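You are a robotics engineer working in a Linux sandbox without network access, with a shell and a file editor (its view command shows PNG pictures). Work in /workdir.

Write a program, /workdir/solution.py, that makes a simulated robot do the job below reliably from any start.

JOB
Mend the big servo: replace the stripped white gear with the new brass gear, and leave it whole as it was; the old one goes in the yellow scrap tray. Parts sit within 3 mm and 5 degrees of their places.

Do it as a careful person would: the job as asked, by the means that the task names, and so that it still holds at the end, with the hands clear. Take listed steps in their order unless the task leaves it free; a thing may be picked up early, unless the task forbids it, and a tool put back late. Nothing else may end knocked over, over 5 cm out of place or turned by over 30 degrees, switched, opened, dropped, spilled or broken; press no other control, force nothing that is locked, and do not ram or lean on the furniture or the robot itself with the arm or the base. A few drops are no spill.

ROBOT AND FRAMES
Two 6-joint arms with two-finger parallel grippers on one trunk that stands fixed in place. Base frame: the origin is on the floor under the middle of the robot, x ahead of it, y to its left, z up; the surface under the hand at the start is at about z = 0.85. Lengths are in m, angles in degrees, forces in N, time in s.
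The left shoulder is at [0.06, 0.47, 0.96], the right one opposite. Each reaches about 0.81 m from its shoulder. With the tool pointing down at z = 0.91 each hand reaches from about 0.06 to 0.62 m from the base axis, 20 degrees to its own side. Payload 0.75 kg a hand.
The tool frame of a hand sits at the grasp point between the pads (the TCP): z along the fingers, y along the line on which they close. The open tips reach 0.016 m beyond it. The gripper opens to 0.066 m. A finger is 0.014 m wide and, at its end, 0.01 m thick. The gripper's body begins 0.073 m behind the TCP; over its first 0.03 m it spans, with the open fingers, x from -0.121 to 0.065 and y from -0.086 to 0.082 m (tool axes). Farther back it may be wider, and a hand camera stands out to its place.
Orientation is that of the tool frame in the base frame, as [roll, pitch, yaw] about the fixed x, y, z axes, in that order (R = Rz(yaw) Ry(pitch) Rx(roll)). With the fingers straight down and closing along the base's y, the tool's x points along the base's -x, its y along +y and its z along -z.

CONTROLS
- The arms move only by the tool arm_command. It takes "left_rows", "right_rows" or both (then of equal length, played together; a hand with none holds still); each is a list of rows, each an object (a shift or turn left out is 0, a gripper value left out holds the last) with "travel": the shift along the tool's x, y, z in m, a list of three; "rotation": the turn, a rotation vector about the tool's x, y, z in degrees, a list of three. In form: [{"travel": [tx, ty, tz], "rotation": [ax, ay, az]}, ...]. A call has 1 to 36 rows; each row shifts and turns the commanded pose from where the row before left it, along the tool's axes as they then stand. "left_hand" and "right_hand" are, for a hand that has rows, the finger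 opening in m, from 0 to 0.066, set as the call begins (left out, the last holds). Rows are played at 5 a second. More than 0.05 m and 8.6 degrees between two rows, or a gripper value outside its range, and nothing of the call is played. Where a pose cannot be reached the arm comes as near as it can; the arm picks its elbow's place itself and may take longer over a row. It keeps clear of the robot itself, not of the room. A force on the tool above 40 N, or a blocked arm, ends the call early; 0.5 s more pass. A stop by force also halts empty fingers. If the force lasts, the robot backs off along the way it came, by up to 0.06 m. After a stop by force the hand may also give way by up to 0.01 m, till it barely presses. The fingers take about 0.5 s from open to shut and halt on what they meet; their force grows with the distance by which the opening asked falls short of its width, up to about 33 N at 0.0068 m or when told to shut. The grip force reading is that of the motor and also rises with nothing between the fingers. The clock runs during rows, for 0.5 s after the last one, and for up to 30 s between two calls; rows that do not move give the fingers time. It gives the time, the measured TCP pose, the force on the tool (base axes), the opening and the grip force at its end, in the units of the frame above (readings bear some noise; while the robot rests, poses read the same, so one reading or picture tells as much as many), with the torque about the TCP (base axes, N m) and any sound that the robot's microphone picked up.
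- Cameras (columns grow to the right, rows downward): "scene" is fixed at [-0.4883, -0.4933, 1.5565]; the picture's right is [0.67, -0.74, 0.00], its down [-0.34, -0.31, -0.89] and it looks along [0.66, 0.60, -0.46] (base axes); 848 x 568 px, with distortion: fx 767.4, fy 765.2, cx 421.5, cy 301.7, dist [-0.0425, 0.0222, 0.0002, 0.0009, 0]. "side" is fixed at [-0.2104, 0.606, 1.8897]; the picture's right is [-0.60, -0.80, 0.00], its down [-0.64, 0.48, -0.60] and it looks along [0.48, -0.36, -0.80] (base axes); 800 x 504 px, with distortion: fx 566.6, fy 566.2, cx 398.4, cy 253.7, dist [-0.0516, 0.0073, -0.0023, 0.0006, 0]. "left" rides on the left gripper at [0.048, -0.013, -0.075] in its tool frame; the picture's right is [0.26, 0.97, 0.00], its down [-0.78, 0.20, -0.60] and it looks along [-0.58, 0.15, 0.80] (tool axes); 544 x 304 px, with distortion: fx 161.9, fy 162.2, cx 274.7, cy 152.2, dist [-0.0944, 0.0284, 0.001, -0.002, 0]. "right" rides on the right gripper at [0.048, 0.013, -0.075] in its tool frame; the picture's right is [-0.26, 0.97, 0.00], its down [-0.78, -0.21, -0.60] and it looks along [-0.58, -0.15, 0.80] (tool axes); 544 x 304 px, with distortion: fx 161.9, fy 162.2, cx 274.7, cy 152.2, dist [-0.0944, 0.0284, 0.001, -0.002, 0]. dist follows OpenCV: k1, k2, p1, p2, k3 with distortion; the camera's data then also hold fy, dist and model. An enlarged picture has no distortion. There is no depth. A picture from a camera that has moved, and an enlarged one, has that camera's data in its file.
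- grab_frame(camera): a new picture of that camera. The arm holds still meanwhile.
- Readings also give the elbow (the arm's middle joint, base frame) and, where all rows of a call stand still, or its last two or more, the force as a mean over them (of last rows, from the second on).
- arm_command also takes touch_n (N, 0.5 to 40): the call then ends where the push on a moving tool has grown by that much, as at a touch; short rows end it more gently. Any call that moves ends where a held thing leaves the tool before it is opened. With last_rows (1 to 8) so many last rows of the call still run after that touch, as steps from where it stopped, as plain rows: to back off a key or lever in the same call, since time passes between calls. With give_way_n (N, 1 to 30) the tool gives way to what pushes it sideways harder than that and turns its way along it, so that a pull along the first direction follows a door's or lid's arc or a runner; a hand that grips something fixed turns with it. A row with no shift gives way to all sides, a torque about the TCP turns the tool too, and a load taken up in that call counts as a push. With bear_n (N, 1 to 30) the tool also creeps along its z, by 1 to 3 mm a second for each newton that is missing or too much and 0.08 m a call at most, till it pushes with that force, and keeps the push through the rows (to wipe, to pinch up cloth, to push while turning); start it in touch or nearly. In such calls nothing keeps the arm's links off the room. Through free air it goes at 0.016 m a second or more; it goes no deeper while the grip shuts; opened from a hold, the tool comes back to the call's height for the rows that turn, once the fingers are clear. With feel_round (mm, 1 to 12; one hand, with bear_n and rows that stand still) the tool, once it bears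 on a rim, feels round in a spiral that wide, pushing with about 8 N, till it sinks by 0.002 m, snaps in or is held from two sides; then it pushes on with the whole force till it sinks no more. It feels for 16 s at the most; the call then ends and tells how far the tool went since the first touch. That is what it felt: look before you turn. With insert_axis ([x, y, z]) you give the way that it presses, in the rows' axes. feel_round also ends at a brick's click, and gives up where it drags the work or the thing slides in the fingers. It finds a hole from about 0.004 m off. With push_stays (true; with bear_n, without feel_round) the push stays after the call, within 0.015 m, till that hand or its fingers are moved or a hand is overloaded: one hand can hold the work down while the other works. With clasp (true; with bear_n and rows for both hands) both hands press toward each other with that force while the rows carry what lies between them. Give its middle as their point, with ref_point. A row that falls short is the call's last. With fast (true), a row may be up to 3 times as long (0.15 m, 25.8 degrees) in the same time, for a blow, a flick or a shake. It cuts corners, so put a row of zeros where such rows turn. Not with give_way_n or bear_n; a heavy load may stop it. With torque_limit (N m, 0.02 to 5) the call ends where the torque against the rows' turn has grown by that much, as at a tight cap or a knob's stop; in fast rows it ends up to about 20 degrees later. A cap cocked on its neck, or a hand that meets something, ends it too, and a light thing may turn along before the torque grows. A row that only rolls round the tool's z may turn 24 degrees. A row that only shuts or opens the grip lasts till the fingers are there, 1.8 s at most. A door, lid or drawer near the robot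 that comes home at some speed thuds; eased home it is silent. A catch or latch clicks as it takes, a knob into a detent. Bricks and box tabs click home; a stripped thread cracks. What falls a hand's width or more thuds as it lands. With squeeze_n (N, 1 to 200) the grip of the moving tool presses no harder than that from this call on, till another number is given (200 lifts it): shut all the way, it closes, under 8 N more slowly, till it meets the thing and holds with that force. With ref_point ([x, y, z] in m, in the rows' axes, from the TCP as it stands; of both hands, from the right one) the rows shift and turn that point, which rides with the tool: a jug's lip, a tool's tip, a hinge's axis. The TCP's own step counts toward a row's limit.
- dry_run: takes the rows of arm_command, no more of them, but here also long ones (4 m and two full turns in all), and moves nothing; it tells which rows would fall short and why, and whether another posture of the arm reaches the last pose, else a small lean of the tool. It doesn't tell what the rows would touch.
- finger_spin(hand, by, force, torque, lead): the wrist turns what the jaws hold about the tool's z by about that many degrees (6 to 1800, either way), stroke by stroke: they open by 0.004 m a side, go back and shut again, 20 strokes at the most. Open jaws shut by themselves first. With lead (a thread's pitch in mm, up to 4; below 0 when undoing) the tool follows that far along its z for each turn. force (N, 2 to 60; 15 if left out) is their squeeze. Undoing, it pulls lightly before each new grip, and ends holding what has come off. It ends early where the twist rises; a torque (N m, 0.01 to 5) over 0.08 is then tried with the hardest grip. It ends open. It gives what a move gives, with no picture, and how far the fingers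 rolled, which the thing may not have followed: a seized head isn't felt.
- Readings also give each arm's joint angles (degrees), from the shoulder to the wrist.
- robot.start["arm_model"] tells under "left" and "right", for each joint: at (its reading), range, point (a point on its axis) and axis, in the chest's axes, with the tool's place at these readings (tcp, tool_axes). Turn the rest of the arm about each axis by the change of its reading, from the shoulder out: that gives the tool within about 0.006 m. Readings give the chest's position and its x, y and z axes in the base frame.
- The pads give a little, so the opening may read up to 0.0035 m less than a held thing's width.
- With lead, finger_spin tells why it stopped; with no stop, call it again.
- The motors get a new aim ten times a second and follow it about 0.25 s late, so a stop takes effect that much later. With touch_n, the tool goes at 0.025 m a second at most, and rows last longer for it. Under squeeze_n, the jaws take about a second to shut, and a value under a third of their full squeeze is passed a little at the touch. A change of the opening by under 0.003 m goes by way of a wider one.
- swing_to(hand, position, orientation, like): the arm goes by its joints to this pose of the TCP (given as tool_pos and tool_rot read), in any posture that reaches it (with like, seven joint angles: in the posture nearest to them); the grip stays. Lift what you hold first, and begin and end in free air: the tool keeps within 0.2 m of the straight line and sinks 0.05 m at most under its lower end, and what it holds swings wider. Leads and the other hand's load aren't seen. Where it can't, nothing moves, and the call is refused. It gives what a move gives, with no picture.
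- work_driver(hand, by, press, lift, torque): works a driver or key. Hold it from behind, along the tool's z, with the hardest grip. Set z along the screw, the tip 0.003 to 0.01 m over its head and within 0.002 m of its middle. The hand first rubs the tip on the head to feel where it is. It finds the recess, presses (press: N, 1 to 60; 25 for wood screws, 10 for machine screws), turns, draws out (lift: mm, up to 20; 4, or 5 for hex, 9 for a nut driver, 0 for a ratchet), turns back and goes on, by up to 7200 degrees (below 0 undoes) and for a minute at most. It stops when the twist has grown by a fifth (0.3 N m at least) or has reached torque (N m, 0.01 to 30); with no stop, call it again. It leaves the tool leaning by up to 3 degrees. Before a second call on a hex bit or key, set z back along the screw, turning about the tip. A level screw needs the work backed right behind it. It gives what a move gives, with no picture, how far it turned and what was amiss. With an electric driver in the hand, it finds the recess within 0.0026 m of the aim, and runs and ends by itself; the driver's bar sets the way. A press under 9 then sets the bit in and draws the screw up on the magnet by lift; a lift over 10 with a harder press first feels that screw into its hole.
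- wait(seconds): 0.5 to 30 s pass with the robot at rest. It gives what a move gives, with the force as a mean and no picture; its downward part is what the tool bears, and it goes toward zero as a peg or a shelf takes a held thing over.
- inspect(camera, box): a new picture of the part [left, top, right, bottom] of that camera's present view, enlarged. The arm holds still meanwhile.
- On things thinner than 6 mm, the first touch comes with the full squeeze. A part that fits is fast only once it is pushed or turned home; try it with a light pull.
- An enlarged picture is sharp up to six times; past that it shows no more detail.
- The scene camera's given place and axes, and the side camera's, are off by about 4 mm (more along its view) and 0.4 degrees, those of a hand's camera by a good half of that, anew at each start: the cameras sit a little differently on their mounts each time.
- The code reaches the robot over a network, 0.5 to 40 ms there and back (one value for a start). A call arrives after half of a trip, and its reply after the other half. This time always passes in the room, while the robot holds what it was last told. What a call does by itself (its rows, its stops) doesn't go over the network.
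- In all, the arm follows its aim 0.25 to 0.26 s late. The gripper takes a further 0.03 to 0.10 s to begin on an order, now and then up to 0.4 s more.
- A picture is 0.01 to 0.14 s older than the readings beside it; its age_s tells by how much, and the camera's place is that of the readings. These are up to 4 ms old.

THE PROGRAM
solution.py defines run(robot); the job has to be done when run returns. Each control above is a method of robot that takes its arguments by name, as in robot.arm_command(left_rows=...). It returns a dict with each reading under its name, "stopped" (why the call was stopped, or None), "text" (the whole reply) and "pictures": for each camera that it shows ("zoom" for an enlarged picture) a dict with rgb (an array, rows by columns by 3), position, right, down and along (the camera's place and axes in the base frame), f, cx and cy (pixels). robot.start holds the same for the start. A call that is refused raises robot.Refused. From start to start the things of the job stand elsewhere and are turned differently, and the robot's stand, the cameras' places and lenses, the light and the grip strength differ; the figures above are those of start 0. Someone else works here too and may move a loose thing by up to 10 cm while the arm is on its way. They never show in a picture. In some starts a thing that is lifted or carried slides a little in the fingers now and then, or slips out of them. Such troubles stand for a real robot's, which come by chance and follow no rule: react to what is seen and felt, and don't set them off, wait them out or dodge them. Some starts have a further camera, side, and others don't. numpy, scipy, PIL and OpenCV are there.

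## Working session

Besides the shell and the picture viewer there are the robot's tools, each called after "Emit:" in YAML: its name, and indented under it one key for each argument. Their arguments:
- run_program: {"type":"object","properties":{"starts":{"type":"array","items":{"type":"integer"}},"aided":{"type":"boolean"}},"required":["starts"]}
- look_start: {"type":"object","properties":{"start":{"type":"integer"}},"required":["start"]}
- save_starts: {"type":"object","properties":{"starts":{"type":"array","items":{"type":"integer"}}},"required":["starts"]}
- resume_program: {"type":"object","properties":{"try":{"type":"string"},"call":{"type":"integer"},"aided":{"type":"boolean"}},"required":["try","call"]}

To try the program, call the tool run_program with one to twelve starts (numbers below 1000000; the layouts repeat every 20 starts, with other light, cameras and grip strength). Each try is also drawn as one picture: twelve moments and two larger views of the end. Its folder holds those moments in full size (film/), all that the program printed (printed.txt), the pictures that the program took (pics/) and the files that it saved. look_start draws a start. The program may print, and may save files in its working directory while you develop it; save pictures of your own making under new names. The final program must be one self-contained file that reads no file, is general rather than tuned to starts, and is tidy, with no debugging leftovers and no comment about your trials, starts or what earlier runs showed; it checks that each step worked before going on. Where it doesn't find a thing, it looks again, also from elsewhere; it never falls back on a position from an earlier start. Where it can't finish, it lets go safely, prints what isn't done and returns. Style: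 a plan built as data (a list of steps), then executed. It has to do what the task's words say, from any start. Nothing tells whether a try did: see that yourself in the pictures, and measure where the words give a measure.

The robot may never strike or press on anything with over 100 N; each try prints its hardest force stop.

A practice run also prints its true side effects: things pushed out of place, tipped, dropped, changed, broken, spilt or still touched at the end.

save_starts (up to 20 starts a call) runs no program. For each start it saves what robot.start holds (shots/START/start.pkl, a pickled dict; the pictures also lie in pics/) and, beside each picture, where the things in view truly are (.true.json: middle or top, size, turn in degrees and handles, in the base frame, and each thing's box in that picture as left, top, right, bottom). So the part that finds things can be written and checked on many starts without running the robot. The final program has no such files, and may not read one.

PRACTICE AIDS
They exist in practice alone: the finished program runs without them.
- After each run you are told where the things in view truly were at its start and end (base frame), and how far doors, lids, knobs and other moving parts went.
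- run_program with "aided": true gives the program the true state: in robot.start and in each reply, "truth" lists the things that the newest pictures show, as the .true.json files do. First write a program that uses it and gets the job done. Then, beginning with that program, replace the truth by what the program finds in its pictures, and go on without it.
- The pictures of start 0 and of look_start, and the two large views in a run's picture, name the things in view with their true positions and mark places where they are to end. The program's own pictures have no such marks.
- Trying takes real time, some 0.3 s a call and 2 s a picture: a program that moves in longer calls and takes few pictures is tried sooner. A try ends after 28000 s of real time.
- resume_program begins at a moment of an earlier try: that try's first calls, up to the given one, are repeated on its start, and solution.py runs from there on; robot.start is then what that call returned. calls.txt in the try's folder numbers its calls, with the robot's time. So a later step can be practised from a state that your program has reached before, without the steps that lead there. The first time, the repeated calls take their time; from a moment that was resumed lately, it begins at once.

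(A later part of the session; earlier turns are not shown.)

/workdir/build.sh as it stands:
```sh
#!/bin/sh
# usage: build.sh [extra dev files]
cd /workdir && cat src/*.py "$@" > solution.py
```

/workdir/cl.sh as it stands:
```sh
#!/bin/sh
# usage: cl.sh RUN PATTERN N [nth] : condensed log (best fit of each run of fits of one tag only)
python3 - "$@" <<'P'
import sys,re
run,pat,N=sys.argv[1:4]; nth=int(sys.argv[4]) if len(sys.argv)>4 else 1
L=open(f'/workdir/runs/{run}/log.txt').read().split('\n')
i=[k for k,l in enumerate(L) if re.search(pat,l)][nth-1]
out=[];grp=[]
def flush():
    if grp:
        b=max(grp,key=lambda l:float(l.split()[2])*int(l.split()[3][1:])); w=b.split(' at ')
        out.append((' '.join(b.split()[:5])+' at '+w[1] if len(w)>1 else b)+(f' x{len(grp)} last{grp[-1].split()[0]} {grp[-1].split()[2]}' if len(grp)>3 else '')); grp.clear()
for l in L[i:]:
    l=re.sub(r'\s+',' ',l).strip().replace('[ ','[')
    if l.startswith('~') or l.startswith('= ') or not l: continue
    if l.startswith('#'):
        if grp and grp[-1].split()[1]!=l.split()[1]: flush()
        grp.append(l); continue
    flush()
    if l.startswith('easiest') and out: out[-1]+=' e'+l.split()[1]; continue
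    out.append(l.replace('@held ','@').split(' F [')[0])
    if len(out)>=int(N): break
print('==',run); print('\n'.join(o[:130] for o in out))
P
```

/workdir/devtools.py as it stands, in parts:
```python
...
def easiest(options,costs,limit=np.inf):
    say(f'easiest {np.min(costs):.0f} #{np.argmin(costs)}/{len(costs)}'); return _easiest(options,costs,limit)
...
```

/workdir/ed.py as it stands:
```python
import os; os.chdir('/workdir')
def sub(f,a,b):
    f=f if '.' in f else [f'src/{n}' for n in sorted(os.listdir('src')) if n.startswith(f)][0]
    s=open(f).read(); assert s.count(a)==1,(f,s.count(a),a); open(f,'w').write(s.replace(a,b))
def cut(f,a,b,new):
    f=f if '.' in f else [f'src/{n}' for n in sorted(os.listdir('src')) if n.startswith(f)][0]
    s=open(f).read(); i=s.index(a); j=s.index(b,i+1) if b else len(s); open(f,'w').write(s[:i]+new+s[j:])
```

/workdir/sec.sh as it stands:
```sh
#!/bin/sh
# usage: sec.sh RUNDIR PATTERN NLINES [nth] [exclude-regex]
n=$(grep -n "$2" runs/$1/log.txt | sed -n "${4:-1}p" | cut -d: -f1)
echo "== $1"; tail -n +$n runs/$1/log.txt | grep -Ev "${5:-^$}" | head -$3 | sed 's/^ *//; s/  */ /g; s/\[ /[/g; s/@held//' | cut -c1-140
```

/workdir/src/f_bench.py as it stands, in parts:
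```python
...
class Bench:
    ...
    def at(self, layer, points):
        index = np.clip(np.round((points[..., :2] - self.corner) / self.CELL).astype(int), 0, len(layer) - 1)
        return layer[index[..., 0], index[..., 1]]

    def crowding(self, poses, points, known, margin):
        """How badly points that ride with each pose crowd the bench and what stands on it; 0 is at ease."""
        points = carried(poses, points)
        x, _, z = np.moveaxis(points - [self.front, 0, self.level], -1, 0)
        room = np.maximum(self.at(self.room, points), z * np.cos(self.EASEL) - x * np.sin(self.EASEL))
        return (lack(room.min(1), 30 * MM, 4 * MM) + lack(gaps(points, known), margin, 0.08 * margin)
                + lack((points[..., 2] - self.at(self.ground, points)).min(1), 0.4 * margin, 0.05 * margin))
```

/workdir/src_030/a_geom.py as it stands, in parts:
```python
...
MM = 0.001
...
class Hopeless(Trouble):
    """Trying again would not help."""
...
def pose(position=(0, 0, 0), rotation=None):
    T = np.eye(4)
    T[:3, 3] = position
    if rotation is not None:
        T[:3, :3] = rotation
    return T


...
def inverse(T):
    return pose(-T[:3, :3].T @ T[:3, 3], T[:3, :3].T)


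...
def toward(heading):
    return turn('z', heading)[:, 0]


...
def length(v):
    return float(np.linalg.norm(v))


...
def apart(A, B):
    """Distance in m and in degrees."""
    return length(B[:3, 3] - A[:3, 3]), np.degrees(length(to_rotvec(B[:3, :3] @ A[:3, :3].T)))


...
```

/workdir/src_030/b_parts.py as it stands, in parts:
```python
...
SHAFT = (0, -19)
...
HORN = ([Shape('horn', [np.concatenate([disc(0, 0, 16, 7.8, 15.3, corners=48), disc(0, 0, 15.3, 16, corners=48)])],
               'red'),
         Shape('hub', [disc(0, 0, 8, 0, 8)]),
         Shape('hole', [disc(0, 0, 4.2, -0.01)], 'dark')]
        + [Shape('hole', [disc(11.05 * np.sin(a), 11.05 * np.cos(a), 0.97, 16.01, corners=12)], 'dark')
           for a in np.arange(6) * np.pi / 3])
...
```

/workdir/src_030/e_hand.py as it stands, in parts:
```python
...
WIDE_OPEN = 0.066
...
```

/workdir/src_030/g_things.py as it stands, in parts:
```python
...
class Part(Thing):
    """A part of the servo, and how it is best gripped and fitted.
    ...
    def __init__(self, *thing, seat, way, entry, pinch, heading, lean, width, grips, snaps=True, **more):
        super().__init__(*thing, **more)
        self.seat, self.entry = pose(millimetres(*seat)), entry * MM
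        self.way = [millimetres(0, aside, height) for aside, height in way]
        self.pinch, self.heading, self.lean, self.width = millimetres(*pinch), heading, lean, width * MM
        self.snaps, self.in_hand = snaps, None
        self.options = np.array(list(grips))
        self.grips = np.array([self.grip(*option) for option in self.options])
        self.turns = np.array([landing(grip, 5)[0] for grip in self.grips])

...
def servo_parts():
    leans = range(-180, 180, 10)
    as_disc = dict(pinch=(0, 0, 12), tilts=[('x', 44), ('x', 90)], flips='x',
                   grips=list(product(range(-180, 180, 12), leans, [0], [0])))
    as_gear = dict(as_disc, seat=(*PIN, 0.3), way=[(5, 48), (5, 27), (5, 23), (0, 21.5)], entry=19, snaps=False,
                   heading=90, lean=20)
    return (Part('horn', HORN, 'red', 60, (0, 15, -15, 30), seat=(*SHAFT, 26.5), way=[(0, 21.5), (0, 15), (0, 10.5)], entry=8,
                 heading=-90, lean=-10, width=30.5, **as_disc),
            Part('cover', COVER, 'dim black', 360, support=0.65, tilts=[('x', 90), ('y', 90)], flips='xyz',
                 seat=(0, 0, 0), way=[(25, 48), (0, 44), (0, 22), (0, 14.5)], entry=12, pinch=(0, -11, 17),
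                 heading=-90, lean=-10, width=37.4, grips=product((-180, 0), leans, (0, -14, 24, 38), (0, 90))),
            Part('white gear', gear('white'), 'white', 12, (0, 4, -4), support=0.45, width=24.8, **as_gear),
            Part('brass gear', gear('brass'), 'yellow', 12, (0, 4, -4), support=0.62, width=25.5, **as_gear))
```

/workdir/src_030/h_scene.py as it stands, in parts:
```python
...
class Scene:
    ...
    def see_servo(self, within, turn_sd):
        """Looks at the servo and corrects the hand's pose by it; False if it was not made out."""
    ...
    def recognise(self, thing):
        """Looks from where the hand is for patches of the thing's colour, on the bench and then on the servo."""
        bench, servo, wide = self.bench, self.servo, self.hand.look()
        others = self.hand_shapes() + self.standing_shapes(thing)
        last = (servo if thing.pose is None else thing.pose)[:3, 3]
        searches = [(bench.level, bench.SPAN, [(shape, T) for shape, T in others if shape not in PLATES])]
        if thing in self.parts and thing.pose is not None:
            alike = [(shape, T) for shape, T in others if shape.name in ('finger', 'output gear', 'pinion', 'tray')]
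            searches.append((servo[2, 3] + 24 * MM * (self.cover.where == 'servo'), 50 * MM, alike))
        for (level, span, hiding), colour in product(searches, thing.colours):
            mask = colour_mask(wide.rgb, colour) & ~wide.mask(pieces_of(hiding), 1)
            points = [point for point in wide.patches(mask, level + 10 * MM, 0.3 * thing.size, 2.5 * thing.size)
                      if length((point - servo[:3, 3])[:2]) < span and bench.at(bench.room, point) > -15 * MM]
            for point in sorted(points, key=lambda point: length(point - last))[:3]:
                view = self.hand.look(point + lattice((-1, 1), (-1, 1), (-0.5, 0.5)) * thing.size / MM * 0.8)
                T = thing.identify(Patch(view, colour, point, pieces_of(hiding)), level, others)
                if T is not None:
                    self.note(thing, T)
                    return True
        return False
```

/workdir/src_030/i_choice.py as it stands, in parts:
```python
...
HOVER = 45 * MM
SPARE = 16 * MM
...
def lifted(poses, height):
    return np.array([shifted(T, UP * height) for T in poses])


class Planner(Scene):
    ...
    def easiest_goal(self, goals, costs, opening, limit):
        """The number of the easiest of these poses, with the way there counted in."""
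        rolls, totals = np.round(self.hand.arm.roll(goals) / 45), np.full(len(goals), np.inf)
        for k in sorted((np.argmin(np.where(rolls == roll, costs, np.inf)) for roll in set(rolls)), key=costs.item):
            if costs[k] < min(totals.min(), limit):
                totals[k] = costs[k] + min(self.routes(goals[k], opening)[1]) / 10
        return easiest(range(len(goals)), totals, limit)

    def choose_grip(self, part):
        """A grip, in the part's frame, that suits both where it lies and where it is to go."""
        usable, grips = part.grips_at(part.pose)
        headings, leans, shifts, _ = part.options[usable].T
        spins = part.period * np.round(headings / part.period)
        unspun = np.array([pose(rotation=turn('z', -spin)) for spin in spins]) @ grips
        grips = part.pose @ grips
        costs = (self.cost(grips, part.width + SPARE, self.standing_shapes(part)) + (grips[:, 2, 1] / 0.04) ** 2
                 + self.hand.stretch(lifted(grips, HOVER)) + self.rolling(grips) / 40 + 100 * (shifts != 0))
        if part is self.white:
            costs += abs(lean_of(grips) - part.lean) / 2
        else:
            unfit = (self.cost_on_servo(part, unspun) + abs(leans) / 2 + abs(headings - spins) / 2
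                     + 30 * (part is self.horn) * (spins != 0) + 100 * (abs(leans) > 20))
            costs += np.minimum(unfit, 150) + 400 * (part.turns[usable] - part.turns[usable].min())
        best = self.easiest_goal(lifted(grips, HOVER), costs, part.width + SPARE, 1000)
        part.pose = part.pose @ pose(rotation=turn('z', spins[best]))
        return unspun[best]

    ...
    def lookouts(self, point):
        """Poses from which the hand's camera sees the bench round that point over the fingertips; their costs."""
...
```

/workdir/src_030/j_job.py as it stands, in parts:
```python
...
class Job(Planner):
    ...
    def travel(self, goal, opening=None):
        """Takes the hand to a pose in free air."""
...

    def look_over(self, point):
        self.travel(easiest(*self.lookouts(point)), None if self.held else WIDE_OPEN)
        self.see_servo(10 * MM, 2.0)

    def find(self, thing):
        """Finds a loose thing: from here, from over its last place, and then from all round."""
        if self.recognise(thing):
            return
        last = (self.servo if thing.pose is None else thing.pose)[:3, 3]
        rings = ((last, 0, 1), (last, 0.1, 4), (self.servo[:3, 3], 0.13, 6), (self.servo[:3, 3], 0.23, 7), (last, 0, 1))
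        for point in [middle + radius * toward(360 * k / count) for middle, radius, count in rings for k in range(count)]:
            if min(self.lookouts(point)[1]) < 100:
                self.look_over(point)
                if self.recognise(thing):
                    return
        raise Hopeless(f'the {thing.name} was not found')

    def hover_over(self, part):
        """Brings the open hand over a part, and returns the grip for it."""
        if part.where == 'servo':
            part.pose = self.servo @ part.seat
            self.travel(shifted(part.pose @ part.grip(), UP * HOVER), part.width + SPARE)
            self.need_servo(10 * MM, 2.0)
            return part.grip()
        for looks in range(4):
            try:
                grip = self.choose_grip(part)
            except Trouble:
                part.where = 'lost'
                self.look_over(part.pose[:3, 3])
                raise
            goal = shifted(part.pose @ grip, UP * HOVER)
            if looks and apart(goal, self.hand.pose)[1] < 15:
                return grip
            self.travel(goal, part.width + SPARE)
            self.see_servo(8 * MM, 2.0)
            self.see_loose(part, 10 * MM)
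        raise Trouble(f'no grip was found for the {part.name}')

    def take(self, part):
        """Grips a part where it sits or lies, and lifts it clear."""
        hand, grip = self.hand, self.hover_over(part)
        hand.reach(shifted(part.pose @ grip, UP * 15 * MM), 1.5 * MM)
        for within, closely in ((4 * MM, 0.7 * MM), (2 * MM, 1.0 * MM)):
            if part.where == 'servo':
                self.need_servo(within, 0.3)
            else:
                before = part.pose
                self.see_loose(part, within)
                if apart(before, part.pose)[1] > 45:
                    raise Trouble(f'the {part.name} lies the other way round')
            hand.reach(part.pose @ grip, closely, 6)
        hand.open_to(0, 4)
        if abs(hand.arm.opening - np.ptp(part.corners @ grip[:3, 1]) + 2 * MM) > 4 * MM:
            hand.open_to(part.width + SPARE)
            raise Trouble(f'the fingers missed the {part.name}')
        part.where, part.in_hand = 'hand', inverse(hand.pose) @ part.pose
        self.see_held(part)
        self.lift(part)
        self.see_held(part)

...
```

View /workdir/v/a.png

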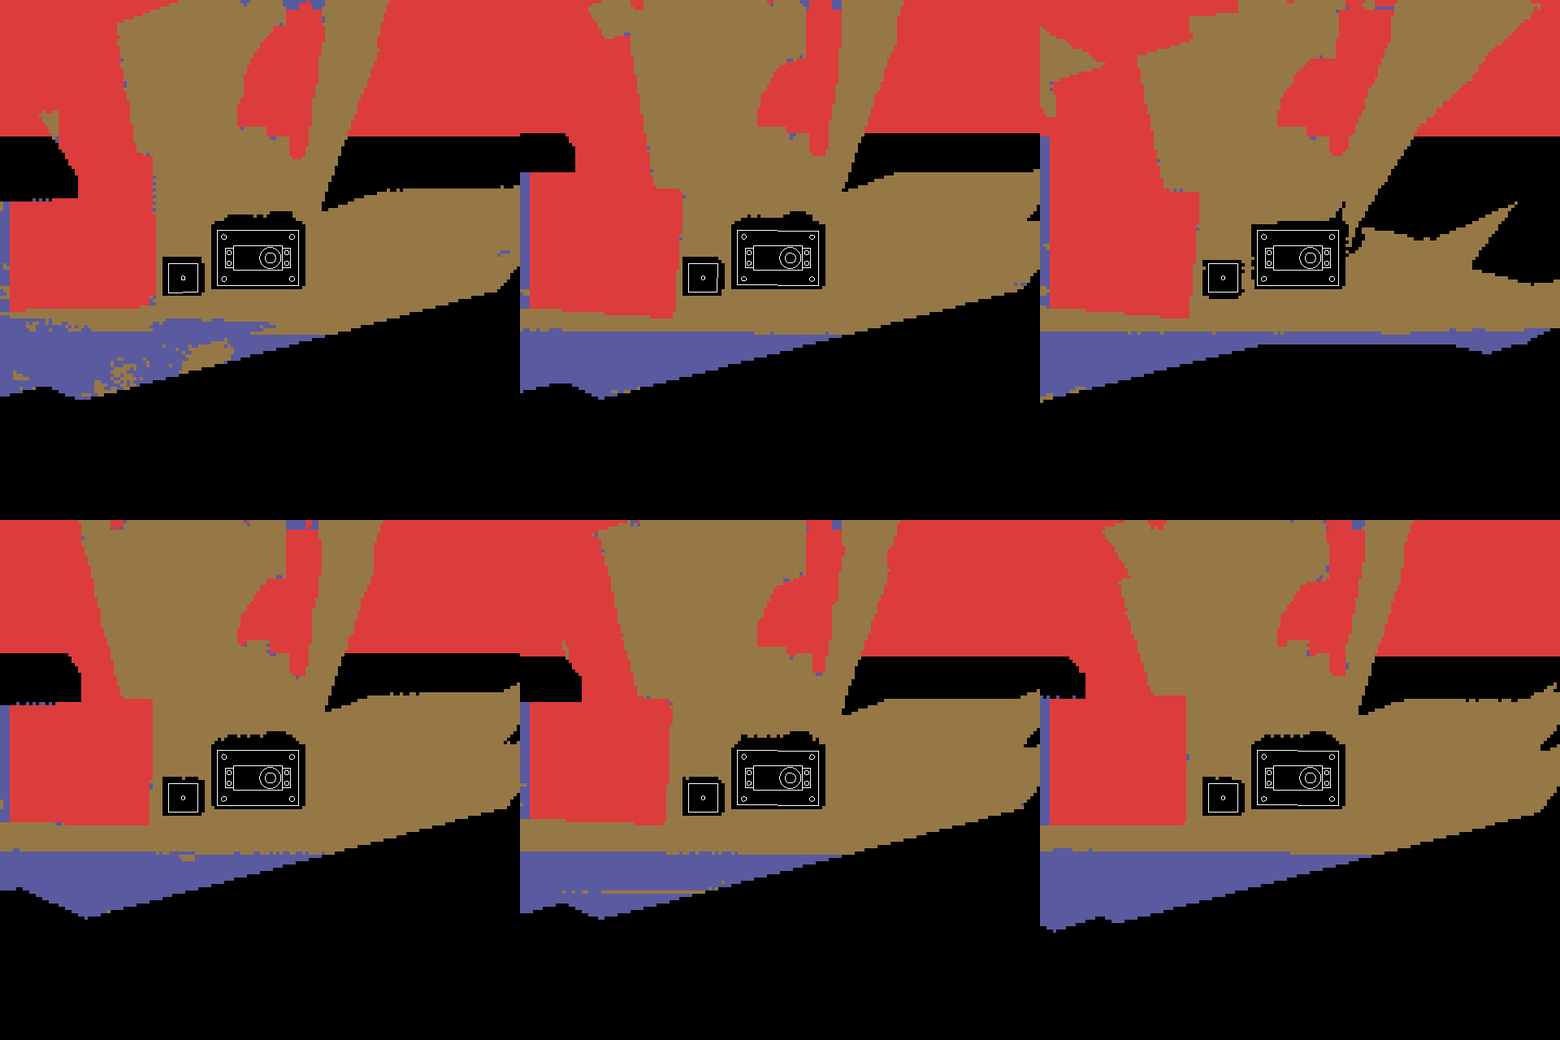

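```bash
cd /workdir && cat > t.py <<'E'
from ed import *
sub('f_','''    def crowding(''','''    def is_open(self, point):
        """Whether a loose thing could lie at that point."""
        return -20 * MM < point[0] - self.front < self.OPEN_DEPTH + 30 * MM and self.at(self.room, point) > -15 * MM

    def crowding(''')
sub('h_',"if length((point - servo[:3, 3])[:2]) < span and bench.at(bench.room, point) > -15 * MM]","if length((point - servo[:3, 3])[:2]) < span and bench.is_open(point)]")
cut('j_','    def look_over(','    def hover_over(','''    def look_over(self, point):
        self.travel(easiest(*self.lookouts(point), 100), None if self.held else WIDE_OPEN)
        self.see_servo(10 * MM, 2.0)

    def find(self, thing):
        """Finds a loose thing: from here, from over its last place, and then from all round."""
        if self.recognise(thing):
            return
        servo = self.servo[:3, 3]
        last = servo if thing.pose is None else thing.pose[:3, 3]
        for middle, radius, count in ((last, 0, 1), (last, 0.1, 4), (servo, 0.13, 6), (servo, 0.23, 7), (last, 0, 1)):
            for point in [middle + radius * toward(360 * k / count) for k in range(count)]:
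                if point[0] - self.bench.front < self.bench.OPEN_DEPTH and min(self.lookouts(point)[1]) < 100:
                    self.look_over(point)
                    if self.recognise(thing):
                        return
        raise Hopeless(f'the {thing.name} was not found')

''')
sub('j_','''        hand, grip = self.hand, self.hover_over(part)
''','''        hand, grip = self.hand, self.hover_over(part)
        part.tried.append(part.pose @ grip)
''')
sub('j_','''        part.where, part.in_hand = 'hand', inverse(hand.pose) @ part.pose
''','''        part.where, part.in_hand, part.tried = 'hand', inverse(hand.pose) @ part.pose, []
''')
sub('g_',"self.snaps, self.in_hand = snaps, None","self.snaps, self.in_hand, self.tried = snaps, None, []")
sub('i_','''        best = self.easiest_goal(lifted(grips, HOVER), costs, part.width + SPARE, 1000)
''','''        for G in part.tried:
            if apart(G, part.pose)[0] < 25 * MM:
                costs += 60 * np.exp(8 * (np.einsum('gij,ij->g', grips[:, :3, :3], G[:3, :3]) - 3))
        best = self.easiest_goal(lifted(grips, HOVER), costs, part.width + SPARE, 1000)
''')
sub('g_','''    return (Part('horn', HORN, 'red', 60, (0, 15, -15, 30), seat=(*SHAFT, 26.5), way=[(0, 21.5), (0, 15), (0, 10.5)], entry=8,
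                 heading=-90, lean=-10, width=30.5, **as_disc),''','''    return (Part('horn', HORN, 'red', 60, (0, 15, -15, 30), seat=(*SHAFT, 26.5), way=[(0, 21.5), (0, 15), (0, 10.5)],
                 entry=8, heading=-90, lean=-10, width=30.5, **as_disc),''')
E
python3 t.py && ./build.sh devtools.py && python3 -c "import solution" && awk 'length>120{print FILENAME": "FNR}' src/*.py; cat runs/030_start147/printed.txt | head -30; ./cl.sh 030_start147 'something is in the way' 5
```

```text
DROP horn 3 10
Trying again: dev drop.
DROP brass gear 9 31
Trying again: dev drop.
Trying again: something is in the way of the hand.
Trying again: something is in the way of the hand.
Trying again: something is in the way of the hand.
Trying again: something is in the way of the hand.
Trying again: something is in the way of the hand.
Trying again: something is in the way of the hand.
Trying again: something is in the way of the hand.
Trying again: something is in the way of the hand.
Trying again: something is in the way of the hand.
Trying again: something is in the way of the hand.
Trying again: something is in the way of the hand.
Trying again: something is in the way of the hand.
Trying again: something is in the way of the hand.
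The servo is mended.
== 030_start147
TROUBLE something is in the way of the hand
> take brass gear t=196
> choose_grip brass gear t=196 e179
> travel [-77.6 0.5 3.1] h-104 l11 0.0415 t=196 e7
TRUE red servo horn [-53.0 -20.0 -42.0] yaw -91.0 tilt 0
```

```bash
cd /workdir && ./sec.sh 030_start147 'something is in the way' 40 1 XXXX | cut -c1-200; grep -n "TRUE" runs/030_start147/log.txt | sed -n 1,30p | cut -c1-140
```

```text
== 030_start147
TROUBLE something is in the way of the hand
~ miss [-1.7 1.6 -5.2] dz29 sag [-0.0 -0.6 0.0 -0.1 -0.1 0.1] w [1.0 -1.0 -1.0 -1.0 1.0 1.0] F [-0.9, 0.9, -9.4]
> take brass gear t=196
> choose_grip brass gear t=196
easiest 179 #71/136
= [0.0 -2.5 7.7] [110.4 110.4 -29.6]
> travel [-77.6 0.5 3.1] h-104 l11 0.0415 t=196
easiest 7 #0/24
~ miss [-0.0 0.5 -0.9] dz13 sag [-0.1 -0.6 -0.0 0.1 -0.1 -0.1] w [1.0 -1.0 -1.0 -1.0 1.0 1.0] F [-0.9, 0.5, -9.2]
TRUE red servo horn [-53.0 -20.0 -42.0] yaw -91.0 tilt 0
#63 servo 0.95 n182 h0 d [-0.0 -0.2 0.3] [0.1 -0.0 -0.3] 
#64 brass 0.94 n165 h16 d [0.3 -1.0 -0.3] [0.3 -6.9 6.3] at [-79.8 -5.5 -47.0] [24.0 57.4 159.2]
> choose_grip brass gear t=198
easiest 237 #53/120
= [-0.0 -2.5 7.7] [110.4 110.4 -29.6]
~ miss [1.0 -2.4 7.2] dz-31 sag [-0.1 -0.2 0.1 -0.1 -0.0 -0.0] w [-1.0 1.0 -1.0 1.0 -1.0 -1.0] F [-5.0, 4.9, 3.8]
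~ miss [0.4 0.7 1.7] dz-7 sag [-0.0 0.0 -0.0 -0.1 0.1 0.1] w [-1.0 1.0 0.6 -1.0 -0.4 -1.0] F [0.7, -1.3, 4.7]
#65 brass 0.96 n249 h23 d [-0.8 1.2 0.6] [0.2 -0.3 0.3] at [-79.2 -6.4 -44.8] [17.5 56.6 148.6]
~ miss [1.9 2.2 10.9] dz-16 sag [0.1 0.8 0.1 0.2 -0.5 -0.2] w [0.1 1.0 0.7 1.0 -1.0 -1.0] F [-4.5, 7.9, 18.4]
~ miss [2.6 1.2 10.4] dz-11 sag [0.3 1.5 0.2 0.4 -0.8 -0.6] w [1.0 1.0 0.9 1.0 -1.0 -1.0] F [-2.0, 8.2, 26.5]
push 18.9
~ miss [2.5 0.7 10.6] dz-10 sag [0.5 2.3 0.2 0.4 -1.0 -0.9] w [1.0 1.0 1.0 1.0 -1.0 -1.0] F [-10.3, 16.8, 29.3]
push 28.2
TROUBLE something is in the way of the hand
~ miss [-0.6 1.3 -7.8] dz26 sag [-0.0 -0.5 -0.1 -0.0 0.0 0.1] w [1.0 -1.0 -1.0 -1.0 1.0 1.0] F [-0.7, 1.0, -9.5]
> take brass gear t=207
> choose_grip brass gear t=207
easiest 261 #63/120
= [-0.0 -2.5 7.7] [110.4 110.4 -29.6]
> travel [-76.1 -0.0 3.0] h-113 l13 0.0415 t=207
easiest 7 #0/24
~ miss [-0.2 1.4 -2.6] dz16 sag [0.1 -0.7 -0.1 -0.1 -0.1 0.0] w [1.0 -1.0 -1.0 -1.0 1.0 1.0] F [0.6, 0.1, -8.7]
TRUE red servo horn [-53.0 -22.0 -42.0] yaw -90.0 tilt 0
#66 servo 0.93 n157 h0 d [-0.1 -0.9 0.9] [-0.1 0.0 -0.1] 
#67 brass 0.95 n167 h16 d [1.0 -1.1 -0.3] [-0.1 -0.1 -0.0] at [-79.9 -5.4 -46.8] [17.6 56.5 148.5]
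> choose_grip brass gear t=209
easiest 262 #63/138
= [-0.0 -3.2 8.2] [104.1 104.1 -37.9]
> travel [-75.9 1.4 2.9] h-122 l3 0.0415 t=209
easiest 5 #0/24
1: TRUE black gear cover [  0.0   0.0  12.0] yaw -90.0 tilt 0
2: TRUE red servo horn [  0.0 -19.0  34.0] yaw -90.0 tilt 0
3: TRUE yellow scrap tray [ -10.0 -230.0  -38.0] yaw -90.0 tilt 0
4: TRUE big servo leaflet [  28.0  374.0   83.0] yaw -91.0 tilt 0
5: TRUE aa battery [  65.0 -420.0  -43.0] yaw -77.0 tilt 0
6: TRUE wire cutters [248.0 -28.0 -45.0] yaw -21.0 tilt 0
7: TRUE wire cutters handle [247.0   4.0 -44.0] yaw None tilt None
12:   TRUE new brass gear [ 83.0  65.0 -42.0] yaw -89.0 tilt 0
27:   TRUE camera tripod [400.0 -18.0 215.0] yaw -39.0 tilt 0
59:   TRUE servo connector [436.0  31.0 -48.0] yaw 9.0 tilt 0
93:    TRUE red servo horn [-54.0 -17.0 -42.0] yaw -90.0 tilt 0
147:   TRUE black gear cover [ -75.0 -111.0  -38.0] yaw -90.0 tilt 0
154:   TRUE stripped white gear [ 0.0  1.0  8.0] yaw -90.0 tilt 0
190:   TRUE plywood sheet [ 358.0 -373.0  -49.0] yaw -74.0 tilt 0
206:   TRUE stripped white gear [  -9.0 -232.0  -38.0] yaw -61.0 tilt 0
215:   TRUE circuit board [255.0 450.0 -44.0] yaw -103.0 tilt 0
246:    TRUE new brass gear [-77.0  -1.0 -41.0] yaw -28.0 tilt 41
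290:   TRUE red servo horn [-53.0 -20.0 -42.0] yaw -91.0 tilt 0
313:   TRUE red servo horn [-53.0 -22.0 -42.0] yaw -90.0 tilt 0
368:   TRUE red servo horn [-51.0 -25.0 -42.0] yaw -90.0 tilt 0
415:   TRUE red servo horn [-50.0 -27.0 -42.0] yaw -90.0 tilt 0
488:   TRUE red servo horn [-48.0 -30.0 -42.0] yaw -90.0 tilt 0
602:   TRUE red servo horn [-48.0 -36.0 -42.0] yaw -104.0 tilt 0
696:   TRUE new brass gear [ 0.0  1.0  8.0] yaw -174.0 tilt 0
838:   TRUE black gear cover [  0.0   0.0  12.0] yaw -90.0 tilt 0
991:   TRUE red servo horn [  0.0 -19.0  34.0] yaw -151.0 tilt 0
```

```bash
cd /workdir && cat summ.py | head -40; grep -c devdrop solution.py; grep -c "P_DROP" solution.py
```

```text
import sys,glob,re
for d in sorted(glob.glob(f'/workdir/runs/{sys.argv[1]}_*'),key=lambda d:int(d.split('start')[1])):
    try: L=open(d+'/log.txt').read().split('\n')
    except OSError: continue
    rc=[int(L[i+1].split()[1]) for i,l in enumerate(L) if '> travel' in l and 'easiest' in L[i+1]]
    t=re.findall(r't=(\d+)','\n'.join(L))[-1]
    P=[l for l in open(d+'/printed.txt').read().split('\n') if l.strip()]
    push=max([float(l.split()[1]) for l in L if l.strip().startswith('push')]+[0])
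    print(d.split('start')[1],f't{t} route{max(rc)} push{push:.0f}',' | '.join(p.replace('Trying again: ','')[:60] for p in P)[:260])
0
0
```

Emit:
run_program:
  starts: [160,161,162,163,164,165,166,167,168,169,170,171]
  aided: true

```text
start 160: the program ran to its end; ended at 351 s after 315 calls; force stops 0; side effects: none; picture: runs/031_start160/film.png
truly, at the start (base frame, m): new brass gear middle [0.283, 0.222, 0.858], turned -12.0 degrees; black gear cover middle [0.355, 0.18, 0.912], turned -90.0 degrees; red servo horn middle [0.355, 0.161, 0.934], turned -90.0 degrees; scrap tray top [0.345, -0.05, 0.854], turned -90.0 degrees; big servo leaflet middle [0.376, 0.554, 0.983], turned -93.0 degrees; aa battery middle [0.42, -0.24, 0.857], turned -77.0 degrees; wire cutters handle middle [0.602, 0.184, 0.856], turned to -0.0 degrees (shut 0.0, open 22.0); wire cutters middle [0.603, 0.152, 0.855], turned -21.0 degrees; circuit board middle [0.61, 0.63, 0.856], turned -103.0 degrees; camera tripod middle [0.755, 0.162, 1.115], turned -39.0 degrees
truly, at the end (base frame, m): new brass gear middle [0.355, 0.181, 0.908], turned -22.0 degrees; black gear cover middle [0.355, 0.18, 0.912], turned -90.0 degrees; red servo horn middle [0.355, 0.161, 0.934], turned -90.0 degrees; stripped white gear middle [0.343, -0.051, 0.862], turned -61.0 degrees; scrap tray top [0.345, -0.05, 0.854], turned -90.0 degrees; yellow scrap tray middle [0.345, -0.05, 0.862], turned -90.0 degrees; wire cutters middle [0.603, 0.152, 0.855], turned -21.0 degrees; wire cutters handle middle [0.602, 0.184, 0.856], turned to -0.0 degrees (shut 0.0, open 22.0); big servo leaflet middle [0.376, 0.554, 0.983], turned -93.0 degrees; aa battery middle [0.42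, -0.24, 0.857], turned -77.0 degrees; camera tripod middle [0.755, 0.162, 1.115], turned -39.0 degrees
truly, parts that move: wire cutters handle turns from 0 (shut) to 22 (open) degrees: -0 at the start, -0 to -0 on the way, -0 at the end
The servo is mended.

start 161: the program ran to its end; ended at 347 s after 304 calls; force stops 0; side effects: none; picture: runs/031_start161/film.png
truly, at the start (base frame, m): new brass gear middle [0.341, -0.022, 0.858], turned -106.0 degrees; black gear cover middle [0.305, 0.08, 0.912], turned -90.0 degrees; red servo horn middle [0.305, 0.061, 0.934], turned -90.0 degrees; scrap tray top [0.295, -0.15, 0.854], turned -90.0 degrees; yellow scrap tray middle [0.295, -0.15, 0.862], turned -90.0 degrees; aa battery middle [0.37, -0.34, 0.857], turned -77.0 degrees; wire cutters middle [0.553, 0.052, 0.855], turned -21.0 degrees; big servo leaflet middle [0.335, 0.462, 0.983], turned -89.0 degrees; wire cutters handle middle [0.552, 0.084, 0.856], turned to -0.0 degrees (shut 0.0, open 22.0); camera tripod middle [0.705, 0.062, 1.115], turned -39.0 degrees
truly, at the end (base frame, m): new brass gear middle [0.305, 0.081, 0.908], turned -66.0 degrees; black gear cover middle [0.305, 0.08, 0.912], turned -90.0 degrees; red servo horn middle [0.305, 0.061, 0.934], turned -90.0 degrees; stripped white gear middle [0.294, -0.155, 0.862], turned -95.0 degrees; scrap tray top [0.295, -0.15, 0.854], turned -90.0 degrees; yellow scrap tray middle [0.295, -0.15, 0.862], turned -90.0 degrees; aa battery middle [0.37, -0.34, 0.857], turned -77.0 degrees; wire cutters middle [0.553, 0.052, 0.855], turned -21.0 degrees; wire cutters handle middle [0.552, 0.084, 0.856], turned to -0.0 degrees (shut 0.0, open 22.0); big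 servo leaflet middle [0.335, 0.462, 0.983], turned -89.0 degrees; camera tripod middle [0.705, 0.062, 1.115], turned -39.0 degrees
truly, parts that move: wire cutters handle turns from 0 (shut) to 22 (open) degrees: -0 at the start, -0 to -0 on the way, -0 at the end
The servo is mended.

start 162: the program ran to its end; ended at 358 s after 331 calls; force stops 0; side effects: none; picture: runs/031_start162/film.png
truly, at the start (base frame, m): new brass gear middle [0.296, 0.191, 0.86], turned 31.0 degrees; black gear cover middle [0.355, 0.08, 0.912], turned -90.0 degrees; red servo horn middle [0.355, 0.061, 0.934], turned -90.0 degrees; scrap tray top [0.352, -0.035, 0.854], turned 97.0 degrees; yellow scrap tray middle [0.352, -0.035, 0.862], turned 97.0 degrees; big servo leaflet middle [0.379, 0.462, 0.983], turned -89.0 degrees; aa battery middle [0.42, -0.34, 0.857], turned -77.0 degrees; wire cutters middle [0.603, 0.052, 0.855], turned -21.0 degrees; wire cutters handle middle [0.602, 0.084, 0.856], turned to -0.0 degrees (shut 0.0, open 22.0); camera tripod middle [0.755, 0.062, 1.115], turned -39.0 degrees
truly, at the end (base frame, m): new brass gear middle [0.355, 0.081, 0.908], turned 115.0 degrees; black gear cover middle [0.355, 0.08, 0.912], turned -90.0 degrees; red servo horn middle [0.355, 0.061, 0.934], turned -90.0 degrees; stripped white gear middle [0.354, -0.033, 0.862], turned -60.0 degrees; scrap tray top [0.352, -0.035, 0.854], turned 97.0 degrees; yellow scrap tray middle [0.352, -0.035, 0.862], turned 97.0 degrees; aa battery middle [0.42, -0.34, 0.857], turned -77.0 degrees; wire cutters middle [0.603, 0.052, 0.855], turned -21.0 degrees; wire cutters handle middle [0.602, 0.084, 0.856], turned to -0.0 degrees (shut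 0.0, open 22.0); big servo leaflet middle [0.379, 0.462, 0.983], turned -89.0 degrees
truly, parts that move: wire cutters handle turns from 0 (shut) to 22 (open) degrees: -0 at the start, -0 to -0 on the way, -0 at the end
The servo is mended.

start 163: the program ran to its end; ended at 370 s after 303 calls; force stops 0; side effects: none; picture: runs/031_start163/film.png
truly, at the start (base frame, m): new brass gear middle [0.372, -0.057, 0.858], turned -18.0 degrees; black gear cover middle [0.405, 0.08, 0.912], turned -90.0 degrees; red servo horn middle [0.405, 0.061, 0.934], turned -90.0 degrees; scrap tray top [0.395, -0.15, 0.854], turned -90.0 degrees; yellow scrap tray middle [0.395, -0.15, 0.862], turned -90.0 degrees; big servo leaflet middle [0.422, 0.445, 0.983], turned -88.0 degrees; aa battery middle [0.47, -0.34, 0.857], turned -77.0 degrees
truly, at the end (base frame, m): new brass gear middle [0.405, 0.081, 0.908], turned -54.0 degrees; black gear cover middle [0.405, 0.08, 0.912], turned -90.0 degrees; red servo horn middle [0.405, 0.061, 0.934], turned -89.0 degrees; stripped white gear middle [0.398, -0.165, 0.863], turned -58.0 degrees; scrap tray top [0.395, -0.15, 0.854], turned -90.0 degrees; yellow scrap tray middle [0.395, -0.15, 0.862], turned -90.0 degrees; aa battery middle [0.47, -0.34, 0.857], turned -77.0 degrees; wire cutters middle [0.653, 0.052, 0.855], turned -21.0 degrees; big servo leaflet middle [0.422, 0.445, 0.983], turned -88.0 degrees; wire cutters handle middle [0.652, 0.084, 0.856], turned to -0.0 degrees (shut 0.0, open 22.0)
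truly, parts that move: wire cutters handle turns from 0 (shut) to 22 (open) degrees: -0 at the start, -0 to -0 on the way, -0 at the end
The servo is mended.

start 164: the program ran to its end; ended at 343 s after 287 calls; force stops 0; side effects: none; picture: runs/031_start164/film.png
truly, at the start (base frame, m): new brass gear middle [0.451, 0.117, 0.858], turned 8.0 degrees; black gear cover middle [0.355, 0.23, 0.912], turned -90.0 degrees; red servo horn middle [0.355, 0.211, 0.934], turned -90.0 degrees; scrap tray top [0.345, 0.0, 0.854], turned -90.0 degrees; big servo leaflet middle [0.371, 0.622, 0.983], turned -90.0 degrees; wire cutters handle middle [0.602, 0.234, 0.856], turned to -0.0 degrees (shut 0.0, open 22.0); camera tripod middle [0.755, 0.212, 1.115], turned -39.0 degrees; wire cutters middle [0.603, 0.202, 0.855], turned -21.0 degrees; aa battery middle [0.42, -0.19, 0.857], turned -77.0 degrees; yellow scrap tray middle [0.345, 0.0, 0.862], turned -90.0 degrees
truly, at the end (base frame, m): new brass gear middle [0.355, 0.231, 0.908], turned -55.0 degrees; black gear cover middle [0.355, 0.23, 0.912], turned -90.0 degrees; red servo horn middle [0.355, 0.211, 0.934], turned -90.0 degrees; stripped white gear middle [0.344, 0.001, 0.862], turned -57.0 degrees; scrap tray top [0.345, 0.0, 0.854], turned -90.0 degrees; yellow scrap tray middle [0.345, 0.0, 0.862], turned -90.0 degrees; wire cutters middle [0.603, 0.202, 0.855], turned -21.0 degrees; wire cutters handle middle [0.602, 0.234, 0.856], turned to -0.0 degrees (shut 0.0, open 22.0); big servo leaflet middle [0.371, 0.622, 0.983], turned -90.0 degrees; aa battery middle [0.42, -0.19, 0.857], turned -77.0 degrees; camera tripod middle [0.755, 0.212, 1.115], turned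 -39.0 degrees
truly, parts that move: wire cutters handle turns from 0 (shut) to 22 (open) degrees: -0 at the start, -0 to -0 on the way, -0 at the end; tripod pan head turns from -180 (shut) to 180 (open) degrees: -0 at the start, -0 to -0 on the way, -0 at the end; tripod tilt handle turns from -40 (shut) to 80 (open) degrees: -0 at the start, -0 to -0 on the way, -0 at the end
The servo is mended.

start 165: the program ran to its end; ended at 451 s after 450 calls; force stops 0; side effects: none; picture: runs/031_start165/film.png
truly, at the start (base frame, m): new brass gear middle [0.391, 0.289, 0.858], turned 157.0 degrees; black gear cover middle [0.455, 0.23, 0.912], turned -90.0 degrees; red servo horn middle [0.455, 0.211, 0.934], turned -90.0 degrees; scrap tray top [0.445, 0.0, 0.854], turned -90.0 degrees; big servo leaflet middle [0.489, 0.611, 0.983], turned -93.0 degrees; yellow scrap tray middle [0.445, 0.0, 0.862], turned -90.0 degrees
truly, at the end (base frame, m): new brass gear middle [0.455, 0.231, 0.908], turned 82.0 degrees; black gear cover middle [0.455, 0.23, 0.912], turned -90.0 degrees; red servo horn middle [0.455, 0.211, 0.934], turned -90.0 degrees; stripped white gear middle [0.442, 0.0, 0.862], turned -50.0 degrees; scrap tray top [0.445, 0.0, 0.854], turned -90.0 degrees; yellow scrap tray middle [0.445, 0.0, 0.862], turned -90.0 degrees; wire cutters middle [0.703, 0.202, 0.855], turned -21.0 degrees; wire cutters handle middle [0.702, 0.234, 0.856], turned to -0.0 degrees (shut 0.0, open 22.0); big servo leaflet middle [0.489, 0.611, 0.983], turned -93.0 degrees; camera tripod middle [0.855, 0.212, 1.115], turned -39.0 degrees
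truly, parts that move: wire cutters handle turns from 0 (shut) to 22 (open) degrees: -0 at the start, -0 to -0 on the way, -0 at the end
The servo is mended.

start 166: the program ran to its end; ended at 403 s after 343 calls; force stops 0; side effects: none; picture: runs/031_start166/film.png
truly, at the start (base frame, m): new brass gear middle [0.431, 0.279, 0.858], turned 177.0 degrees; black gear cover middle [0.355, 0.18, 0.912], turned -90.0 degrees; red servo horn middle [0.355, 0.161, 0.934], turned -90.0 degrees; scrap tray top [0.345, -0.05, 0.854], turned -90.0 degrees; big servo leaflet middle [0.399, 0.57, 0.983], turned -90.0 degrees; aa battery middle [0.42, -0.24, 0.857], turned -77.0 degrees; camera tripod middle [0.755, 0.162, 1.115], turned -39.0 degrees
truly, at the end (base frame, m): new brass gear middle [0.355, 0.181, 0.908], turned 6.0 degrees; black gear cover middle [0.355, 0.18, 0.912], turned -90.0 degrees; red servo horn middle [0.355, 0.161, 0.934], turned -90.0 degrees; stripped white gear middle [0.345, -0.05, 0.862], turned -62.0 degrees; scrap tray top [0.345, -0.05, 0.854], turned -90.0 degrees; yellow scrap tray middle [0.345, -0.05, 0.862], turned -90.0 degrees; wire cutters middle [0.603, 0.152, 0.855], turned -21.0 degrees; wire cutters handle middle [0.602, 0.184, 0.856], turned to -0.0 degrees (shut 0.0, open 22.0); aa battery middle [0.42, -0.24, 0.857], turned -77.0 degrees; big servo leaflet middle [0.399, 0.57, 0.983], turned -90.0 degrees; camera tripod middle [0.755, 0.162, 1.115], turned -39.0 degrees
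truly, parts that move: wire cutters handle turns from 0 (shut) to 22 (open) degrees: -0 at the start, -0 to -0 on the way, -0 at the end
The servo is mended.

start 167: the program ran to its end; ended at 366 s after 324 calls; force stops 0; side effects: none; picture: runs/031_start167/film.png
truly, at the start (base frame, m): new brass gear middle [0.488, 0.145, 0.858], turned -89.0 degrees; black gear cover middle [0.405, 0.08, 0.912], turned -90.0 degrees; red servo horn middle [0.405, 0.061, 0.934], turned -90.0 degrees; scrap tray top [0.395, -0.15, 0.854], turned -90.0 degrees; yellow scrap tray middle [0.395, -0.15, 0.862], turned -90.0 degrees; big servo leaflet middle [0.433, 0.454, 0.983], turned -91.0 degrees; aa battery middle [0.47, -0.34, 0.857], turned -77.0 degrees; wire cutters middle [0.653, 0.052, 0.855], turned -21.0 degrees; wire cutters handle middle [0.652, 0.084, 0.856], turned to -0.0 degrees (shut 0.0, open 22.0)
truly, at the end (base frame, m): new brass gear middle [0.405, 0.081, 0.908], turned 150.0 degrees; black gear cover middle [0.405, 0.08, 0.912], turned -90.0 degrees; red servo horn middle [0.405, 0.061, 0.934], turned -90.0 degrees; stripped white gear middle [0.394, -0.152, 0.862], turned -62.0 degrees; scrap tray top [0.395, -0.15, 0.854], turned -90.0 degrees; yellow scrap tray middle [0.395, -0.15, 0.862], turned -90.0 degrees; aa battery middle [0.47, -0.34, 0.857], turned -77.0 degrees; wire cutters middle [0.653, 0.052, 0.855], turned -21.0 degrees; wire cutters handle middle [0.652, 0.084, 0.856], turned to -0.0 degrees (shut 0.0, open 22.0); big servo leaflet middle [0.433, 0.454, 0.983], turned -91.0 degrees; camera tripod middle [0.805, 0.062, 1.115], turned -39.0 degrees
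truly, parts that move: wire cutters handle turns from 0 (shut) to 22 (open) degrees: -0 at the start, -0 to -0 on the way, -0 at the end
The servo is mended.

start 168: the program ran to its end; ended at 362 s after 337 calls; force stops 0; side effects: none; picture: runs/031_start168/film.png
truly, at the start (base frame, m): new brass gear middle [0.278, 0.007, 0.858], turned -19.0 degrees; black gear cover middle [0.355, 0.08, 0.912], turned -90.0 degrees; red servo horn middle [0.355, 0.061, 0.934], turned -90.0 degrees; scrap tray top [0.345, -0.15, 0.854], turned -90.0 degrees; yellow scrap tray middle [0.345, -0.15, 0.862], turned -90.0 degrees; big servo leaflet middle [0.388, 0.457, 0.983], turned -92.0 degrees; aa battery middle [0.42, -0.34, 0.857], turned -77.0 degrees; wire cutters middle [0.603, 0.052, 0.855], turned -21.0 degrees; wire cutters handle middle [0.602, 0.084, 0.856], turned to -0.0 degrees (shut 0.0, open 22.0); camera tripod middle [0.755, 0.062, 1.115], turned -39.0 degrees
truly, at the end (base frame, m): new brass gear middle [0.355, 0.081, 0.908], turned 7.0 degrees; black gear cover middle [0.355, 0.08, 0.912], turned -90.0 degrees; red servo horn middle [0.355, 0.061, 0.934], turned -90.0 degrees; stripped white gear middle [0.344, -0.15, 0.862], turned -87.0 degrees; scrap tray top [0.345, -0.15, 0.854], turned -90.0 degrees; yellow scrap tray middle [0.345, -0.15, 0.862], turned -90.0 degrees; aa battery middle [0.42, -0.34, 0.857], turned -77.0 degrees; wire cutters middle [0.603, 0.052, 0.855], turned -21.0 degrees; wire cutters handle middle [0.602, 0.084, 0.856], turned to -0.0 degrees (shut 0.0, open 22.0); big servo leaflet middle [0.388, 0.457, 0.983], turned -92.0 degrees; camera tripod middle [0.755, 0.062, 1.115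], turned -39.0 degrees
truly, parts that move: wire cutters handle turns from 0 (shut) to 22 (open) degrees: -0 at the start, -0 to -0 on the way, -0 at the end
The servo is mended.

start 169: the program ran to its end; ended at 374 s after 330 calls; force stops 0; side effects: none; picture: runs/031_start169/film.png
truly, at the start (base frame, m): new brass gear middle [0.419, -0.038, 0.858], turned 143.0 degrees; black gear cover middle [0.455, 0.08, 0.912], turned -90.0 degrees; red servo horn middle [0.455, 0.061, 0.934], turned -90.0 degrees; scrap tray top [0.445, -0.15, 0.854], turned -90.0 degrees; yellow scrap tray middle [0.445, -0.15, 0.862], turned -90.0 degrees; big servo leaflet middle [0.474, 0.449, 0.983], turned -94.0 degrees; aa battery middle [0.52, -0.34, 0.857], turned -77.0 degrees
truly, at the end (base frame, m): new brass gear middle [0.455, 0.081, 0.908], turned 115.0 degrees; black gear cover middle [0.455, 0.08, 0.912], turned -90.0 degrees; red servo horn middle [0.455, 0.061, 0.934], turned -90.0 degrees; stripped white gear middle [0.435, -0.132, 0.867], turned -141.0 degrees; scrap tray top [0.445, -0.15, 0.854], turned -90.0 degrees; yellow scrap tray middle [0.445, -0.15, 0.862], turned -90.0 degrees; wire cutters middle [0.703, 0.052, 0.855], turned -21.0 degrees; big servo leaflet middle [0.474, 0.449, 0.983], turned -94.0 degrees; wire cutters handle middle [0.702, 0.084, 0.856], turned to -0.0 degrees (shut 0.0, open 22.0); aa battery middle [0.52, -0.34, 0.857], turned -77.0 degrees; camera tripod middle [0.855, 0.062, 1.115], turned -39.0 degrees
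truly, parts that move: wire cutters handle turns from 0 (shut) to 22 (open) degrees: -0 at the start, -0 to -0 on the way, -0 at the end
The servo is mended.

start 170: the program ran to its end; ended at 409 s after 355 calls; force stops 0; side effects: none; picture: runs/031_start170/film.png
truly, at the start (base frame, m): new brass gear middle [0.428, -0.024, 0.858], turned 38.0 degrees; black gear cover middle [0.355, 0.13, 0.912], turned -90.0 degrees; red servo horn middle [0.355, 0.111, 0.934], turned -90.0 degrees; scrap tray top [0.345, -0.1, 0.854], turned -90.0 degrees; yellow scrap tray middle [0.345, -0.1, 0.862], turned -90.0 degrees; big servo leaflet middle [0.39, 0.502, 0.983], turned -92.0 degrees; aa battery middle [0.42, -0.29, 0.857], turned -77.0 degrees; wire cutters middle [0.603, 0.102, 0.855], turned -21.0 degrees; wire cutters handle middle [0.602, 0.134, 0.856], turned to -0.0 degrees (shut 0.0, open 22.0); camera tripod middle [0.755, 0.112, 1.115], turned -39.0 degrees
truly, at the end (base frame, m): new brass gear middle [0.355, 0.131, 0.908], turned -7.0 degrees; black gear cover middle [0.355, 0.13, 0.912], turned -90.0 degrees; red servo horn middle [0.355, 0.111, 0.934], turned -90.0 degrees; stripped white gear middle [0.347, -0.102, 0.862], turned -62.0 degrees; scrap tray top [0.345, -0.1, 0.854], turned -90.0 degrees; yellow scrap tray middle [0.345, -0.1, 0.862], turned -90.0 degrees; aa battery middle [0.42, -0.29, 0.857], turned -77.0 degrees; wire cutters middle [0.603, 0.102, 0.855], turned -21.0 degrees; wire cutters handle middle [0.602, 0.134, 0.856], turned to -0.0 degrees (shut 0.0, open 22.0); big servo leaflet middle [0.39, 0.502, 0.983], turned -92.0 degrees
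truly, parts that move: wire cutters handle turns from 0 (shut) to 22 (open) degrees: -0 at the start, -0 to -0 on the way, -0 at the end
Trying again: the brass gear has left the fingers.
Trying again: the left arm stopped: stopped in row 2 (left hand): the held thing left the tool; the commanded pose is now the measured one.
The servo is mended.

start 171: the program ran to its end; ended at 590 s after 602 calls; force stops 0; side effects: none; picture: runs/031_start171/film.png
truly, at the start (base frame, m): new brass gear middle [0.493, 0.25, 0.858], turned 109.0 degrees; black gear cover middle [0.405, 0.18, 0.912], turned -90.0 degrees; red servo horn middle [0.405, 0.161, 0.934], turned -90.0 degrees; scrap tray top [0.395, -0.05, 0.854], turned -90.0 degrees; yellow scrap tray middle [0.395, -0.05, 0.862], turned -90.0 degrees; aa battery middle [0.47, -0.24, 0.857], turned -77.0 degrees; big servo leaflet middle [0.437, 0.567, 0.983], turned -92.0 degrees
truly, at the end (base frame, m): new brass gear middle [0.405, 0.181, 0.908], turned -18.0 degrees; black gear cover middle [0.405, 0.18, 0.912], turned -90.0 degrees; red servo horn middle [0.405, 0.161, 0.934], turned -90.0 degrees; stripped white gear middle [0.39, -0.047, 0.862], turned -56.0 degrees; scrap tray top [0.395, -0.05, 0.854], turned -90.0 degrees; yellow scrap tray middle [0.395, -0.05, 0.862], turned -90.0 degrees; wire cutters middle [0.653, 0.152, 0.855], turned -21.0 degrees; wire cutters handle middle [0.652, 0.184, 0.856], turned to -0.0 degrees (shut 0.0, open 22.0); big servo leaflet middle [0.437, 0.567, 0.983], turned -92.0 degrees; aa battery middle [0.47, -0.24, 0.857], turned -77.0 degrees; camera tripod middle [0.805, 0.162, 1.115], turned -39.0 degrees
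truly, parts that move: wire cutters handle turns from 0 (shut) to 22 (open) degrees: -0 at the start, -0 to -0 on the way, -0 at the end
Trying again: the servo was not made out.
Trying again: the horn did not go onto its pin.
The servo is mended.
```

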